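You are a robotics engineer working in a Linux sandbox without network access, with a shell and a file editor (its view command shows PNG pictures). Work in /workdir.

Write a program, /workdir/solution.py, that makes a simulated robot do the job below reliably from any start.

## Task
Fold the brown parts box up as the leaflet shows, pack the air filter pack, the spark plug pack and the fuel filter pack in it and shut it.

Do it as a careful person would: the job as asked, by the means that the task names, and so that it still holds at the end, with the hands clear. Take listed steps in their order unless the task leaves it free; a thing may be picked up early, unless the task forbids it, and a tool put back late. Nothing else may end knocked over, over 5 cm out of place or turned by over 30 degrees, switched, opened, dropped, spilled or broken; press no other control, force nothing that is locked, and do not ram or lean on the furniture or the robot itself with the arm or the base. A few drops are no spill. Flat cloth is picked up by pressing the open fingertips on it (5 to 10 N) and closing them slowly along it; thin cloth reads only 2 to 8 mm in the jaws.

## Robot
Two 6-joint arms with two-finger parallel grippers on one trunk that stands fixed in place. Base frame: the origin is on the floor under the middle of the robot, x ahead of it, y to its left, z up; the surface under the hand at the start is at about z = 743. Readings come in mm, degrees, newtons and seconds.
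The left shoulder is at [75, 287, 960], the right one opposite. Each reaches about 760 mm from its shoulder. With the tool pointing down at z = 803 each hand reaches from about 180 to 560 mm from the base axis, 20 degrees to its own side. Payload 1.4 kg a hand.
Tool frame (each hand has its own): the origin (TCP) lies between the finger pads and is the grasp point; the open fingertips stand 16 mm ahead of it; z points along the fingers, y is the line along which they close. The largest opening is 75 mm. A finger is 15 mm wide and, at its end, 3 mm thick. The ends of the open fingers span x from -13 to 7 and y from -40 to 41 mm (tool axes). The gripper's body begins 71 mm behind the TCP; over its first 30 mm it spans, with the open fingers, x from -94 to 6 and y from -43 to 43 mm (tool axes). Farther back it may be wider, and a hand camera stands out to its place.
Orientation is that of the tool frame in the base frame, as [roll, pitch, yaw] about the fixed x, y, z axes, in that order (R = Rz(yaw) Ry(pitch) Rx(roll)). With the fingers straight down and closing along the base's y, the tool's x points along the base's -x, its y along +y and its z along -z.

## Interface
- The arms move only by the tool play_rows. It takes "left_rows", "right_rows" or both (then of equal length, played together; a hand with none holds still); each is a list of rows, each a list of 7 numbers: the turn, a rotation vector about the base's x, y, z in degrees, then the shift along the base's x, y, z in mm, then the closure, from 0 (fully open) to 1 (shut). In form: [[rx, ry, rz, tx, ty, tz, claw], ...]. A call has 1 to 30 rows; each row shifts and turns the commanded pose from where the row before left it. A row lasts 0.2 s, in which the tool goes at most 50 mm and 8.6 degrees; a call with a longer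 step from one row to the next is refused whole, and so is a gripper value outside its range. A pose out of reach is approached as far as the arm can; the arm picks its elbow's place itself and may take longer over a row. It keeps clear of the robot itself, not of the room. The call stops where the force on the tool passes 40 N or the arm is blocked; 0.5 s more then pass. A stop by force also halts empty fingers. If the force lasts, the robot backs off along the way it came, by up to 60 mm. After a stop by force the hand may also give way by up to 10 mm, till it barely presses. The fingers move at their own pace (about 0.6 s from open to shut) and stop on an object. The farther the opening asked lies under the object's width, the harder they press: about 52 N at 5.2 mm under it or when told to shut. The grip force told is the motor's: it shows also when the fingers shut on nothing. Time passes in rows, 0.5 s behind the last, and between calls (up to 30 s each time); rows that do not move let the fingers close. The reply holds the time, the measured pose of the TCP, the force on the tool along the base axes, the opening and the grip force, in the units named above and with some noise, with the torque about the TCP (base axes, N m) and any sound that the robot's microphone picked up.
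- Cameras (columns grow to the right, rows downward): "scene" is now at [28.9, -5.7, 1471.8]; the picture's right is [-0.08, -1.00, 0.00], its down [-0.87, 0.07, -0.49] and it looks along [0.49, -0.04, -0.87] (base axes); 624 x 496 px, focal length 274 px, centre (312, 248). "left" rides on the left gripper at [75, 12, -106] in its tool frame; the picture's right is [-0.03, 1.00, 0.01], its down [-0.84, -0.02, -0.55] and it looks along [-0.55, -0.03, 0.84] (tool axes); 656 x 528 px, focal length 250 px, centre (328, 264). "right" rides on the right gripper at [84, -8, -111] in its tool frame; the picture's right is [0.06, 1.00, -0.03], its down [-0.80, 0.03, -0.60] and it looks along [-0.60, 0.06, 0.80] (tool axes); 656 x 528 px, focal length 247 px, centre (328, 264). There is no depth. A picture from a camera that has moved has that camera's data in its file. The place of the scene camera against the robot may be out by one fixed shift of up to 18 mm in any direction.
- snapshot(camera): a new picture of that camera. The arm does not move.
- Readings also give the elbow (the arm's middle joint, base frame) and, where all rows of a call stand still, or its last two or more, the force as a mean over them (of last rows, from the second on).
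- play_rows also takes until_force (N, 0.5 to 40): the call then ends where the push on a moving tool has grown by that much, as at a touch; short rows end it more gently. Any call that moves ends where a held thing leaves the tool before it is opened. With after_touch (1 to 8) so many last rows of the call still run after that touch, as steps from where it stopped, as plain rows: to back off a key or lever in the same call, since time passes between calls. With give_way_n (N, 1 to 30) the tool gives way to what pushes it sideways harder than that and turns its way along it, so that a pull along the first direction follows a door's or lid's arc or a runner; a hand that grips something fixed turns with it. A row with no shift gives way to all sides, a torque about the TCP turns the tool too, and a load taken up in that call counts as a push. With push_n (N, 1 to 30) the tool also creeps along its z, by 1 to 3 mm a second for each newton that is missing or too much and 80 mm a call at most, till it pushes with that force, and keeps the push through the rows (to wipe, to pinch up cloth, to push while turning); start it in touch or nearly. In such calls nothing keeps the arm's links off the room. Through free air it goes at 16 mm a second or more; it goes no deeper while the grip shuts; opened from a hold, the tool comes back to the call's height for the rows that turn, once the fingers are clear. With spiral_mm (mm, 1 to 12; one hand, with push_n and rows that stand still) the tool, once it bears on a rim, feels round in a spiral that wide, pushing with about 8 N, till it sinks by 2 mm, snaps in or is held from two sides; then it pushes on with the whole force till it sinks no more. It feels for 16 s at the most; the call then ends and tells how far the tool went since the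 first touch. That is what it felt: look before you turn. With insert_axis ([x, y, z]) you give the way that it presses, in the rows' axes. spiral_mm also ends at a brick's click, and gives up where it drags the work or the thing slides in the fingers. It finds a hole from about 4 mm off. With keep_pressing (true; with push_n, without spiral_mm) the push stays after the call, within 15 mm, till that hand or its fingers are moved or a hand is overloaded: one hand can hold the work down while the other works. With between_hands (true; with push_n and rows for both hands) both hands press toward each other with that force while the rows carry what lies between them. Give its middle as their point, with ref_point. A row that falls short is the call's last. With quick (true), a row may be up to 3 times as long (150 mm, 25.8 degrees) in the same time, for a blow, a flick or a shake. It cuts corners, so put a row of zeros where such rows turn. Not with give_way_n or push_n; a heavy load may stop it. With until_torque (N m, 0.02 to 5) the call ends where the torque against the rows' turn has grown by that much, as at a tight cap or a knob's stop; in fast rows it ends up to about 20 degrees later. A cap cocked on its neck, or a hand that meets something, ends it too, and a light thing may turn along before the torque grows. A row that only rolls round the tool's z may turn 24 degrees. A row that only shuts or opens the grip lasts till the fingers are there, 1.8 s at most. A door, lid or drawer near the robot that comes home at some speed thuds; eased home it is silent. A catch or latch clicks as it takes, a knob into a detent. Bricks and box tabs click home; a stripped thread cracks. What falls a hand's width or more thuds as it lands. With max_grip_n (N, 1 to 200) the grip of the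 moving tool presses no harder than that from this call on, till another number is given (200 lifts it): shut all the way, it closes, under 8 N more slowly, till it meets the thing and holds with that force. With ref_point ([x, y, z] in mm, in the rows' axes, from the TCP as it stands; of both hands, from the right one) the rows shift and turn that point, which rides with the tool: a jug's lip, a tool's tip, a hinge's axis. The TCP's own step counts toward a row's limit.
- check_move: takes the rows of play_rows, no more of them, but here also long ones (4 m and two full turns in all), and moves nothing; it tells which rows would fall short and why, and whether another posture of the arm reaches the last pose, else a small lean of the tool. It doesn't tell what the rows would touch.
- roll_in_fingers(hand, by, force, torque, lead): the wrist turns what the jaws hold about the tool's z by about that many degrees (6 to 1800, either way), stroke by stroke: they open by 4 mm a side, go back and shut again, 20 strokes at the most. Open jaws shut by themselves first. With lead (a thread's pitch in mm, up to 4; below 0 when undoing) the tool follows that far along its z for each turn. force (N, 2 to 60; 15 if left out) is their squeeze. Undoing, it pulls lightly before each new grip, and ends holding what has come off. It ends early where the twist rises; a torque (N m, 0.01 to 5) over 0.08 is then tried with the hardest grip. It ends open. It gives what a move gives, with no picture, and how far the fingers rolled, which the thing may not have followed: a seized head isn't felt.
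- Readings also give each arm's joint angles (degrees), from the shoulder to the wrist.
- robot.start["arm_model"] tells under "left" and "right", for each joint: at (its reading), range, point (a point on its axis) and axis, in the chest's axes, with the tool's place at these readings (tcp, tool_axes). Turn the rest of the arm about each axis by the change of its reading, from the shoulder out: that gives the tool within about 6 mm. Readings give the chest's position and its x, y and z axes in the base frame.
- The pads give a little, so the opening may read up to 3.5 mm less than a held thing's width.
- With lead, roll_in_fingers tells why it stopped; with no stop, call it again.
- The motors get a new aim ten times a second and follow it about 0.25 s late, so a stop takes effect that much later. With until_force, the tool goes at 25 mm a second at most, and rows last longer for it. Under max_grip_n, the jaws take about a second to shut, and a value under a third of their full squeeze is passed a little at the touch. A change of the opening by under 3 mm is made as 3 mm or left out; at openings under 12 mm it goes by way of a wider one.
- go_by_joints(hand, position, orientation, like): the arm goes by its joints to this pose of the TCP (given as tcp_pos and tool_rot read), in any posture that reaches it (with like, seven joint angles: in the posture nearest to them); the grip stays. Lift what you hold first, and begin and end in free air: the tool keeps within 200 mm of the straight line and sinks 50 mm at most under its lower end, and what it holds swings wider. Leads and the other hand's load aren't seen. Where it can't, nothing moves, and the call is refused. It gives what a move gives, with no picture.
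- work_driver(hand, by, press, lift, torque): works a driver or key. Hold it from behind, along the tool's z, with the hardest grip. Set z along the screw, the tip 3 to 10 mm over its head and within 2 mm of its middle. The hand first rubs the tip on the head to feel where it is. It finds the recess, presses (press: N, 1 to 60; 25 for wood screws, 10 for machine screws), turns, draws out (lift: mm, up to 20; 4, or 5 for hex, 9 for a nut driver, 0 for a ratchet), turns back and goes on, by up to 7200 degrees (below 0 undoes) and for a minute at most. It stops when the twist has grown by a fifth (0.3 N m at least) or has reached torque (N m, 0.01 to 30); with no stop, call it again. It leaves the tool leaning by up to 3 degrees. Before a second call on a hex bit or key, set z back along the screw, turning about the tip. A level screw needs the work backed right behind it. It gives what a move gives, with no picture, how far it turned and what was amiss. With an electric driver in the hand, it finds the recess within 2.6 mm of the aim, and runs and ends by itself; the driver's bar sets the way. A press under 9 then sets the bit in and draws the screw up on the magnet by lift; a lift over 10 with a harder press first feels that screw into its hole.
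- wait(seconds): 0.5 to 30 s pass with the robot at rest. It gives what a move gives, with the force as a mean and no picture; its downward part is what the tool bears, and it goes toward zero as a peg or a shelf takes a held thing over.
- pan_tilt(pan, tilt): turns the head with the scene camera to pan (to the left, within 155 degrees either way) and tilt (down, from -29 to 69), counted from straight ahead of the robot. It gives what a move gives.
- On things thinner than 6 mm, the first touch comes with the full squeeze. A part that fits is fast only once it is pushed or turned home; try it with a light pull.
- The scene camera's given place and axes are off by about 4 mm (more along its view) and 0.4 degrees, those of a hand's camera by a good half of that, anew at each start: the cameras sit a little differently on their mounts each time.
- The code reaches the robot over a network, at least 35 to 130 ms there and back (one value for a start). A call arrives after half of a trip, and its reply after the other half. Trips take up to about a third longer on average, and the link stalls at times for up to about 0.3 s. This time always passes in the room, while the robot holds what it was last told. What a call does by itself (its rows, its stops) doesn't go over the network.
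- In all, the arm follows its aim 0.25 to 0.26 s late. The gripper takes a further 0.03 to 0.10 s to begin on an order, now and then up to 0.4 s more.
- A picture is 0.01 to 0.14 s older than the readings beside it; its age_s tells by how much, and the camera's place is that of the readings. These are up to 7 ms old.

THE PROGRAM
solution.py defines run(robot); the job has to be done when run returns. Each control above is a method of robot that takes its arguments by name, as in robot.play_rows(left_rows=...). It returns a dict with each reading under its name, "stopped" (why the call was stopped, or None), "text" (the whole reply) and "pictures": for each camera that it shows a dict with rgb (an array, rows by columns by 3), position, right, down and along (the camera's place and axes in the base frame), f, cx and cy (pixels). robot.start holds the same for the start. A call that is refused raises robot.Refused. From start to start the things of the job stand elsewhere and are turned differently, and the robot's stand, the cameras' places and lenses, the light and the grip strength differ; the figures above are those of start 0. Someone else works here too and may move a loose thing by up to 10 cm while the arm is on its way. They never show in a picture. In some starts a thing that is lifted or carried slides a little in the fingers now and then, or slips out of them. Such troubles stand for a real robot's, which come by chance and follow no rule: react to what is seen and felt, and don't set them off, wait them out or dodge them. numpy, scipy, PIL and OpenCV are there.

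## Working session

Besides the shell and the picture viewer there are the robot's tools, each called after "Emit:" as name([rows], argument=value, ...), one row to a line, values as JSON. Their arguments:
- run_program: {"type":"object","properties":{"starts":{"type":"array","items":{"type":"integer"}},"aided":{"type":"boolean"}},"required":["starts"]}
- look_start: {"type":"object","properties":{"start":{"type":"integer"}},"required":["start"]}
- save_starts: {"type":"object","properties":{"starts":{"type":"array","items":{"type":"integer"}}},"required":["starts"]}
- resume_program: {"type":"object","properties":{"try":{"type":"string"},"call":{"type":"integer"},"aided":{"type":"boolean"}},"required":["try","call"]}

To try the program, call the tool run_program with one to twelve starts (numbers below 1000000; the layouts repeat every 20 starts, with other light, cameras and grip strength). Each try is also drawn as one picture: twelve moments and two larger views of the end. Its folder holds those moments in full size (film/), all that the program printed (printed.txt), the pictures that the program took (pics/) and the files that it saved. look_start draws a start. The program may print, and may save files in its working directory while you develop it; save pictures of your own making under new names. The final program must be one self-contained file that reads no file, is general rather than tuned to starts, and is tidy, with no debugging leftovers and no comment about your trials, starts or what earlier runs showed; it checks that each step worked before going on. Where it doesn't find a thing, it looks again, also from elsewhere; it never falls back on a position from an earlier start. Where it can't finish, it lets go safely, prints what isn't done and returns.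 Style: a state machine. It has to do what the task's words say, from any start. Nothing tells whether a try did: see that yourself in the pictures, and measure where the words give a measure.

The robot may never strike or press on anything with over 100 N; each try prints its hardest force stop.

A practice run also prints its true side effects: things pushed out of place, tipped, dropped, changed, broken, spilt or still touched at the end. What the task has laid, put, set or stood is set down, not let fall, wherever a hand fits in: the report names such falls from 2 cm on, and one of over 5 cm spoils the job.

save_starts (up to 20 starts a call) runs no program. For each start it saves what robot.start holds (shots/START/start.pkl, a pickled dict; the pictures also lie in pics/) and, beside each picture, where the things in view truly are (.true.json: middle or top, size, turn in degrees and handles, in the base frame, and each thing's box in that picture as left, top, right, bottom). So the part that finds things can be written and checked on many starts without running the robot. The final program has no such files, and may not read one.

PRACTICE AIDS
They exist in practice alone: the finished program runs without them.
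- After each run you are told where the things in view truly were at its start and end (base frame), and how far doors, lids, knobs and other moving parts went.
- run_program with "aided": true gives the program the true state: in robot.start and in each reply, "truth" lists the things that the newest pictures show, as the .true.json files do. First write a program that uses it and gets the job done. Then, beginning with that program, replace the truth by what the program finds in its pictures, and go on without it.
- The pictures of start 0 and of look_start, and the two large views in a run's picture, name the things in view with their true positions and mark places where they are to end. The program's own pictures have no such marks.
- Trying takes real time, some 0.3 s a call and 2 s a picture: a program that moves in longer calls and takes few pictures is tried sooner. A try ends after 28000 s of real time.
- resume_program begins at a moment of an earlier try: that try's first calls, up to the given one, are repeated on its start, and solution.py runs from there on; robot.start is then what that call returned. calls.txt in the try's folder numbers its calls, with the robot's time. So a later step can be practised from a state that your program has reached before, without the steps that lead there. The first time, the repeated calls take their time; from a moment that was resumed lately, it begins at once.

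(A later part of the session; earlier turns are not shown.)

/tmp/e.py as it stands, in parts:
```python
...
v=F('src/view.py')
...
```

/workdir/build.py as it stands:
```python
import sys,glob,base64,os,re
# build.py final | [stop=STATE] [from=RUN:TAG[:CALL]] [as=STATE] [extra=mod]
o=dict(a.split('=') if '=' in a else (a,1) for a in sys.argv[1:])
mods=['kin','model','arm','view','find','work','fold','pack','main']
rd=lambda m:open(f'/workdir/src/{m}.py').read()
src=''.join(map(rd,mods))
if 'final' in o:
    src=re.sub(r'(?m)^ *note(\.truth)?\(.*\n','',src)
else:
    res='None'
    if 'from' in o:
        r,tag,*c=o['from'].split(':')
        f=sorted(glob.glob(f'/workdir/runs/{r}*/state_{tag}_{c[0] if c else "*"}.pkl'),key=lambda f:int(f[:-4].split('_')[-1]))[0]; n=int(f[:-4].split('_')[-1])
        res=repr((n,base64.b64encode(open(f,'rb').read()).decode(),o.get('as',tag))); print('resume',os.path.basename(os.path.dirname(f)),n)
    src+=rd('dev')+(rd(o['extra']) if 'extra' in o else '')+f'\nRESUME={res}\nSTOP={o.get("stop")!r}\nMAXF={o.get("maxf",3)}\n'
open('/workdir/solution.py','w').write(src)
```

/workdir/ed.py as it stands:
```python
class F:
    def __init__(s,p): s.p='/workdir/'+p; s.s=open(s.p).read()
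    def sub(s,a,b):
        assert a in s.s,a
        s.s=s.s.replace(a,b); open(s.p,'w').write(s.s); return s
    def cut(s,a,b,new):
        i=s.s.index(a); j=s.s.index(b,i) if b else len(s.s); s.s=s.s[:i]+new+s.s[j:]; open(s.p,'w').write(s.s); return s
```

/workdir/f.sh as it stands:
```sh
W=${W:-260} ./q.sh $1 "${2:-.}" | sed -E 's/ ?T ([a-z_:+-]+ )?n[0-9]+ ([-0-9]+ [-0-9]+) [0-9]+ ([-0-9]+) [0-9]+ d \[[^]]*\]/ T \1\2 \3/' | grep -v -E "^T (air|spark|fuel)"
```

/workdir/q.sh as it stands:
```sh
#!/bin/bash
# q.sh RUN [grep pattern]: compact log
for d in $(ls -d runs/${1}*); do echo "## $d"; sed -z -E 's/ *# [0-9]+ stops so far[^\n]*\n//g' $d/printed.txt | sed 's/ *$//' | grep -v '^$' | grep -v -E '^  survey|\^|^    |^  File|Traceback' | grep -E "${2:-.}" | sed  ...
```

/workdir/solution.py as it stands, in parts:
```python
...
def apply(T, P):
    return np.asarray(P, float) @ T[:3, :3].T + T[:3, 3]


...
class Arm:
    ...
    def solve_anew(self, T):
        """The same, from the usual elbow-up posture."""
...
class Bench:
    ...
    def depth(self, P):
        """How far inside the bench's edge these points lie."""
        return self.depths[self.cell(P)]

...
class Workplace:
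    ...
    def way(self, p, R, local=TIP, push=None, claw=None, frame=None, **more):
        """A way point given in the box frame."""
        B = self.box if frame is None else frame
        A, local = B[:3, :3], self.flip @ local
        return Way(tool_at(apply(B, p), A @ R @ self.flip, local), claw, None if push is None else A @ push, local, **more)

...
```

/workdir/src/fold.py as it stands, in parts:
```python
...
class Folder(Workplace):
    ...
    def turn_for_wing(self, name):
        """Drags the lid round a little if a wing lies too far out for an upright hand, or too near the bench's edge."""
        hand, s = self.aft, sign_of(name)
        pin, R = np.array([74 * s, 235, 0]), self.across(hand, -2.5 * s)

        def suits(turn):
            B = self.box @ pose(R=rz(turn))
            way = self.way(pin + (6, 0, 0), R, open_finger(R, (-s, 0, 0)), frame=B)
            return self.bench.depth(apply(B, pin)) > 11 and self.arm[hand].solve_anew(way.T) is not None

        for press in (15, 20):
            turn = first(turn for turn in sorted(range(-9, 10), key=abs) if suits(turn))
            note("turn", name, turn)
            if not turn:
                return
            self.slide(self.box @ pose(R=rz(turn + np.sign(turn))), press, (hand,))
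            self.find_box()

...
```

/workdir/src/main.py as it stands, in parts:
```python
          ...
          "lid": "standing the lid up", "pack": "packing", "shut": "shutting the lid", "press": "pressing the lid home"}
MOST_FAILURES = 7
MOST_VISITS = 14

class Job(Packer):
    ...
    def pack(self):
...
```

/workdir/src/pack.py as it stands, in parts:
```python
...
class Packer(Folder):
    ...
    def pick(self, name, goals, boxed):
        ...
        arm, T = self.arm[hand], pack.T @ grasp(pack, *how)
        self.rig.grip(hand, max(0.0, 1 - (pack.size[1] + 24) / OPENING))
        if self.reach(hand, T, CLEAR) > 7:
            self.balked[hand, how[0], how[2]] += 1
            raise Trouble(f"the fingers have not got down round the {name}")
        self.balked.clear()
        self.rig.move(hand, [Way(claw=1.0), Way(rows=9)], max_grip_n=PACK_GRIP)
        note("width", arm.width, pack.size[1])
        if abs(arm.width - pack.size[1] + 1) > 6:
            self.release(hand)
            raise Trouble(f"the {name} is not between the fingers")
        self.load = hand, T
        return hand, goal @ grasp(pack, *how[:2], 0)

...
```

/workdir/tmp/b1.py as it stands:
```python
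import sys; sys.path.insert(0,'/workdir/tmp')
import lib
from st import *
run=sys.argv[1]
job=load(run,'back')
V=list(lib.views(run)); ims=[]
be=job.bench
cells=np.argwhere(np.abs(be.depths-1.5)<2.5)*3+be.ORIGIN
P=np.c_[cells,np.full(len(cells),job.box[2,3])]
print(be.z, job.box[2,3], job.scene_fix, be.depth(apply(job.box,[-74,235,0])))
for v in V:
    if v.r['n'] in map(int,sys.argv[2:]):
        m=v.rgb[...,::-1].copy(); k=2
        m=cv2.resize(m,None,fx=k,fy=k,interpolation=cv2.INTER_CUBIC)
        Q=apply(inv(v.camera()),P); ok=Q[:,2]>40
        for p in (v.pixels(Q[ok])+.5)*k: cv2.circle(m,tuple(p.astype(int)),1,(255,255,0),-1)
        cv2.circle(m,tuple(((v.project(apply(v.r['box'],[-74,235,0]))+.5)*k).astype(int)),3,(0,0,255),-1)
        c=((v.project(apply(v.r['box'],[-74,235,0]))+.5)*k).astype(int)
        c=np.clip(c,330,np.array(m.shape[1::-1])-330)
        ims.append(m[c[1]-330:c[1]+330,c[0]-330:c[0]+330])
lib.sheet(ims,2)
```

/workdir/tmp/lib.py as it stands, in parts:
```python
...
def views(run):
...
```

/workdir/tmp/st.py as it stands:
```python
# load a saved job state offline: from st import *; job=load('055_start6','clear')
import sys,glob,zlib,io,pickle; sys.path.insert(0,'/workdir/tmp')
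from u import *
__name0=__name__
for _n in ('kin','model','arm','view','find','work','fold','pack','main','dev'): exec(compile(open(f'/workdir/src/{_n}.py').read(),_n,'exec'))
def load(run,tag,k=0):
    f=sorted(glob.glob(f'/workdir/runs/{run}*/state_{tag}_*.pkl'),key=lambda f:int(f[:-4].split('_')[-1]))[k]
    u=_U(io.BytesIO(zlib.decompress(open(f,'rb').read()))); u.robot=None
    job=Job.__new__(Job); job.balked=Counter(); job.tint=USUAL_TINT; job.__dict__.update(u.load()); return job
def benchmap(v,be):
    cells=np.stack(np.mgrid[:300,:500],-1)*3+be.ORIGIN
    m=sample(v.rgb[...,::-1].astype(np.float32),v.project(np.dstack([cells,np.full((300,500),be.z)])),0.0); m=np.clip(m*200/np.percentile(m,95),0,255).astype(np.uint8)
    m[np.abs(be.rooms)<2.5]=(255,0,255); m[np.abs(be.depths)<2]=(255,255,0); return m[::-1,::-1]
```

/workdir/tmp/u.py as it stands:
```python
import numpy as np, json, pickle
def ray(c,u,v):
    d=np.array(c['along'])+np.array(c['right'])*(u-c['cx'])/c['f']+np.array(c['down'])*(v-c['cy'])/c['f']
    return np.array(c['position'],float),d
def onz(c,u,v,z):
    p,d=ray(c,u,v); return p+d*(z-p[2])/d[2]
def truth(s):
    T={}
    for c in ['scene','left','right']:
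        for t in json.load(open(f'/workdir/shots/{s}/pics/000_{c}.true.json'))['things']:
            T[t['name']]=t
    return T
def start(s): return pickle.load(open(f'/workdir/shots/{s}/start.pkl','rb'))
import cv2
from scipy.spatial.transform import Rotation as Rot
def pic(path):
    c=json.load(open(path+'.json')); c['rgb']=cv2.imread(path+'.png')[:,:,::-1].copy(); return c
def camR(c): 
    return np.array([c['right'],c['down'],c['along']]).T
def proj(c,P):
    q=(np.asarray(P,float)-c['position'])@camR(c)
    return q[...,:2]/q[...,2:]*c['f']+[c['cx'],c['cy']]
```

```bash
cd /workdir && W=200 ./f.sh 108_start104 | sed -n '/== pack/,/== shut/p' | cut -c1-160 | head -48; echo; W=200 ./f.sh 108_start105 | sed -n '/== clear/,/== place/p' | cut -c1-160 | head -40;  W=200 ./f.sh 108_start110 | sed -n '/== back/,/== wings/p' | cut -c1-160 | head -40
```

```text
== pack call 634 t 853.5
 seek air [376.7 -396 ] [94.7 56.5 21.9] 1.3 6
 sight air [373.7 -399.7] [4.7 1.8] [92.1 55.4 21.8] 0.8
 pick right (180, 0, 0)
 width 54.2 55.3993423873298
 lack 1.1 54.2
 sight air [441.9 -96.6] [20.9 0.1] [94.3 56.6 21.9] 0.6
 locate scene 0.77 [0 -0.2] {'back': 33, 'lid': -2}
 T judge_lid 396 -88 2
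 T end 396 -88 2
== pack call 659 t 885.9
 seek spark [641.9 -285.3] [86.1 26 24 ] 1.3 4
 sight spark [637.6 -287.8] [4.9 1.1] [86.6 25.8 24 ] 0.4
 pick right (0, 0, 16)
 width 0.0 25.829392789759392
!! Trouble pack 671 the spark is not between the fingers box_pack move_pack pick
 T clear 396 -88 2
 locate scene 0.77 [-0.1 0.2] {'back': 33, 'lid': -2}
 T judge_lid 396 -88 2
== pack call 678 t 915.0
 seek spark [679.7 -235.3] [86.1 25.9 23.9] 1.8 4
 sight spark [676.5 -238.6] [4.6 1 ] [87.1 25.8 24 ] 0.5
 draw right [-1 -0.1 0 ] [-22.6 -25.1 93.5]
 T 396 -88 2
 T 396 -88 2
!! Trouble pack 690 the spark lay where no grasp reaches it box_pack move_pack pick
 T clear 396 -88 2
 locate scene 0.78 [0 -0.1] {'back': 33, 'lid': -1}
 T judge_lid 396 -88 2
== pack call 698 t 943.7
 seek spark [609 -249.3] [86.1 25.9 23.9] 1.5 4
 sight spark [605.2 -251.3] [4.4 1.1] [86.9 25.9 24 ] 0.4
 pick right (0, 0, 16)
 width 31.2 25.93000511047193
!! Trouble pack 710 the spark is not between the fingers box_pack move_pack pick
 T clear 396 -88 2
 locate scene 0.77 [0 -0] {'back': 33, 'lid': -2}
 T judge_lid 396 -88 2
== pack call 718 t 971.9
 seek spark [609.1 -249.4] [86.2 25.9 24 ] 1.4 4
 sight spark [605.2 -251.6] [4.5 1.8] [86.5 25.8 24 ] 0.4
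 pick right (0, 0, 16)
 width 29.0 25.824666482989947
 lack 6.3 27.0
 sight spark [386 -91.6] [23.3 0.2] [87.7 26 24.1] 0.6
 locate scene 0.78 [0 0.1] {'back': 33, 'lid': -2}
 T judge_lid 396 -88 2
 T end 396 -88 2

== clear call 23 t 30.5
 sight spark [510.2 -291.5] [4 0.6] [82.3 25.6 23.8] 0.9
 pick right (0, 0, 0)
 width 0.0 25.6407081917444
!! Trouble clear 33 the spark is not between the fingers move_pack pick
 T clear 405 16 -28
 blank [410 15 745.8 -28 ] 0.95502
 locate scene 1.0 [-0.2 -0.2] {}
 seek air [432.4 407.2] [94.9 56.7 22 ] 1.0 10
 seek spark [492.3 -223.7] [85.7 25.9 23.9] 1.3 6
 seek fuel [268.2 -198.4] [65.6 31.9 24.5] 0.9 17
== clear call 42 t 62.2
 sight spark [488.4 -224.2] [3.9 0.4] [82.5 25.6 23.8] 0.9
 pick right (0, 0, 0)
 width 25.1 25.646857765675627
 # 51 stopped in row 6 (right hand): the held thing left the tool; 
!! Trouble clear 51 the spark has slipped out of the fingers move_pack check_hold
 T clear 405 16 -28
 blank [410 15 745.8 -28 ] 0.9560861
 locate scene 1.0 [-0.1 -0.2] {}
 seek air [432.3 407.2] [94.8 56.7 22 ] 1.0 10
 seek spark [487.8 -225 ] [85.6 25.9 23.9] 1.0 4
 seek fuel [268.1 -198.6] [65.6 31.9 24.5] 0.9 15
== clear call 60 t 91.0
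 sight spark [483.4 -225.1] [4.4 0.2] [82.8 25.7 23.8] 0.8
 pick right (0, 0, 0)
 width 25.1 25.67128050790926
 # 69 stopped in row 6 (right hand): the held thing left the tool; 
!! Trouble clear 69 the spark has slipped out of the fingers move_pack check_hold
 T clear 405 16 -28
 blank [410 15 745.8 -28 ] 0.95564127
 locate scene 1.0 [-0.2 -0.2] {}
 seek air [432.3 407.2] [94.8 56.7 22 ] 1.0 10
 seek spark [483.2 -223.4] [85.6 25.9 23.9] 1.1 4
 seek fuel [268.1 -198.6] [65.6 31.9 24.5] 0.9 16
== clear call 78 t 120.3
 sight spark [479.8 -224.4] [3.5 0.6] [82.6 25.6 23.8] 0.9
 pick right (0, 0, 0)
 width 25.1 25.64265464979247
 lack 0.6 25.1
== back call 442 t 583.7
 turn wing+ 0
 locate left 0.89 [1.1 0.5] {}
 pry 0 62.4 44.0 locate left 0.93 [-0.5 -1.8] {'wing+': 15}
 saw 15 T 396 -86 0 wing+=18
 turn wing- 0
 locate left 0.86 [1.5 -0.5] {}
 pry 0 72.9 44.8 locate left 0.78 [-1.5 -1.4] {'wing-': -1}
 saw -1 T 395 -86 0
 pry 0 71.0 43.5 locate left 0.79 [-0.9 0.1] {'wing-': -1}
 saw -1 T 394 -86 0
 pry 0 71.8 48.3 locate left 0.77 [-0.7 0.1] {'wing-': 0}
 saw 0 T 394 -86 0
 pry 0 69.4 46.4 locate left 0.73 [-0.8 -0.6] {'wing-': -2}
 saw -2 T 393 -87 0
 pry 0 68.6 43.5 locate left 0.79 [-0 0] {'wing-': -1}
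 saw -1 T 393 -87 0
 pry 0 68.6 45.6 locate left 0.65 [-0.8 -0 ] {'wing-': 0}
 saw 0 T 393 -87 0
!! Trouble back 499 the edge of the panel wing- does not stay up ready_lid pry
 T clear 393 -87 0
 blank [404 -90 732.8 0.9] 0.6153534
 locate scene 0.89 [0.3 1.8] {}
== back call 506 t 674.0
 turn wing- 0
 locate left 0.74 [1 -0.6] {}
 pry 0 68.3 46.2 locate left 0.78 [-0.8 -1.3] {'wing-': 0}
 saw 0 T 392 -87 0
 pry 0 67.5 44.8 locate left 0.73 [-1.3 -0.3] {'wing-': 1}
 saw 1 T 392 -87 0
 pry 0 67.5 47.2 locate left 0.72 [0.6 -1 ] {'wing-': 7}
 saw 7 T 392 -87 0 wing-=12
 pry 0 69.1 47.2 locate left 0.77 [0.5 -0 ] {'wing-': 12}
 saw 12 T 393 -88 0
 locate left 0.89 [-0.5 0.6] {}
 pry 0 64.5 51.3 locate left 0.84 [-0.2 -4.3] {'flap': 21}
 saw 21 T 393 -94 0 flap=19
 locate right 0.79 [-0.3 -1.7] {}
 wall 8.9
 locate left 0.76 [-1.2 3 ] {}
```

```bash
cd /workdir && sed -i 's/\[-74,235,0\]/[-137.5,235,0]/g' tmp/b1.py && timeout 200 python3 - <<'E'
import sys; sys.path.insert(0,'/workdir/tmp')
from lib import *
V=list(views('108_start110'))
print([(v.r['n'],v.name[0],v.r['tag']) for v in V if 440<v.r['n']<470 or v.r['n']<24])
E
grep goal runs/108_start110/printed.txt; timeout 250 python3 tmp/b1.py 108_start110 21 22 457 458 
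```

```text
[(3, 's', ''), (6, 'l', ''), (9, 'l', ''), (14, 'r', ''), (17, 'r', ''), (20, 's', ''), (22, 's', ''), (23, 's', 'end'), (441, 'r', ''), (442, 's', 'end'), (446, 'l', ''), (452, 'l', ''), (453, 'l', ''), (457, 'l', ''), (463, 'l', ''), (464, 'l', '')]
  goal [396. -85.] 1.999593868184039
732.5261652905408 732.7819255207559 [ 5.  -3.5  3.9 -0.1  0.3  0.9] 0.0
```

View /workdir/tmp/a.png

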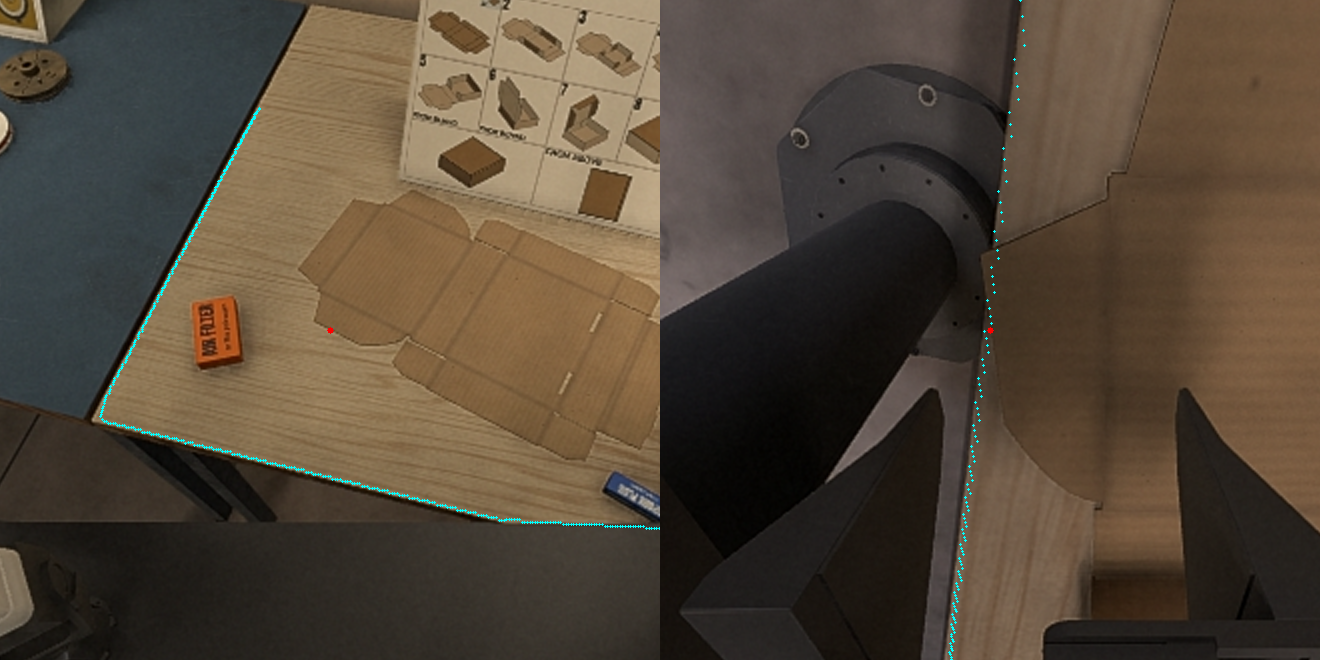

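```bash
cd /workdir && python3 - <<'E'
from ed import F
F('src/fold.py').sub('''            return self.bench.depth(apply(B, pin)) > 11 and self.arm[hand].solve_anew(way.T) is not None
''','''            borne, edge = self.bench.depth(apply(B, np.array([pin, (137.5 * s, 235, 0)])))
            return borne > 11 and abs(edge - 4) > 11 and self.arm[hand].solve_anew(way.T) is not None
''').sub('''lies too far out for an upright hand, or too near the bench's edge."""''','''lies too far out for an upright hand, or just on or too far over the bench's edge."""''')
F('src/pack.py').sub('''        if abs(arm.width - pack.size[1] + 1) > 6:
''','''        if not -7 < arm.width - pack.size[1] < 5 + abs(how[2]) / 5:
''')
F('src/main.py').sub("MOST_FAILURES = 7","MOST_FAILURES = 9").sub("MOST_VISITS = 14","MOST_VISITS = 16")
E
python3 build.py final && python3 -m py_compile solution.py && wc solution.py && grep -n -E "note|truth|open\(|pickle" solution.py; python3 -m pyflakes solution.py 2>/dev/null | head; head -30 solution.py; cp solution.py solution_final109.py; cp -r src src_bak109
```

```text
  2284  14112 112805 solution.py
213:    """One arm: its readings, its commanded pose and the calibration that links them to the truth."""
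import copy
import itertools
import re
from collections import Counter
from functools import partial

import numpy as np
import cv2
from scipy.spatial.transform import Rotation as Rot

DOWN = np.diag([-1.0, 1.0, -1.0])
JOINTS = [0, 1, 3, 4, 5, 6]


def rot(vec_deg):
    return cv2.Rodrigues(np.radians(np.asarray(vec_deg, float)))[0]


def rotvec(R):
    return Rot.from_matrix(R).as_rotvec(degrees=True)


def rx(a):
    return rot([a, 0, 0])


def ry(a):
    return rot([0, a, 0])
```

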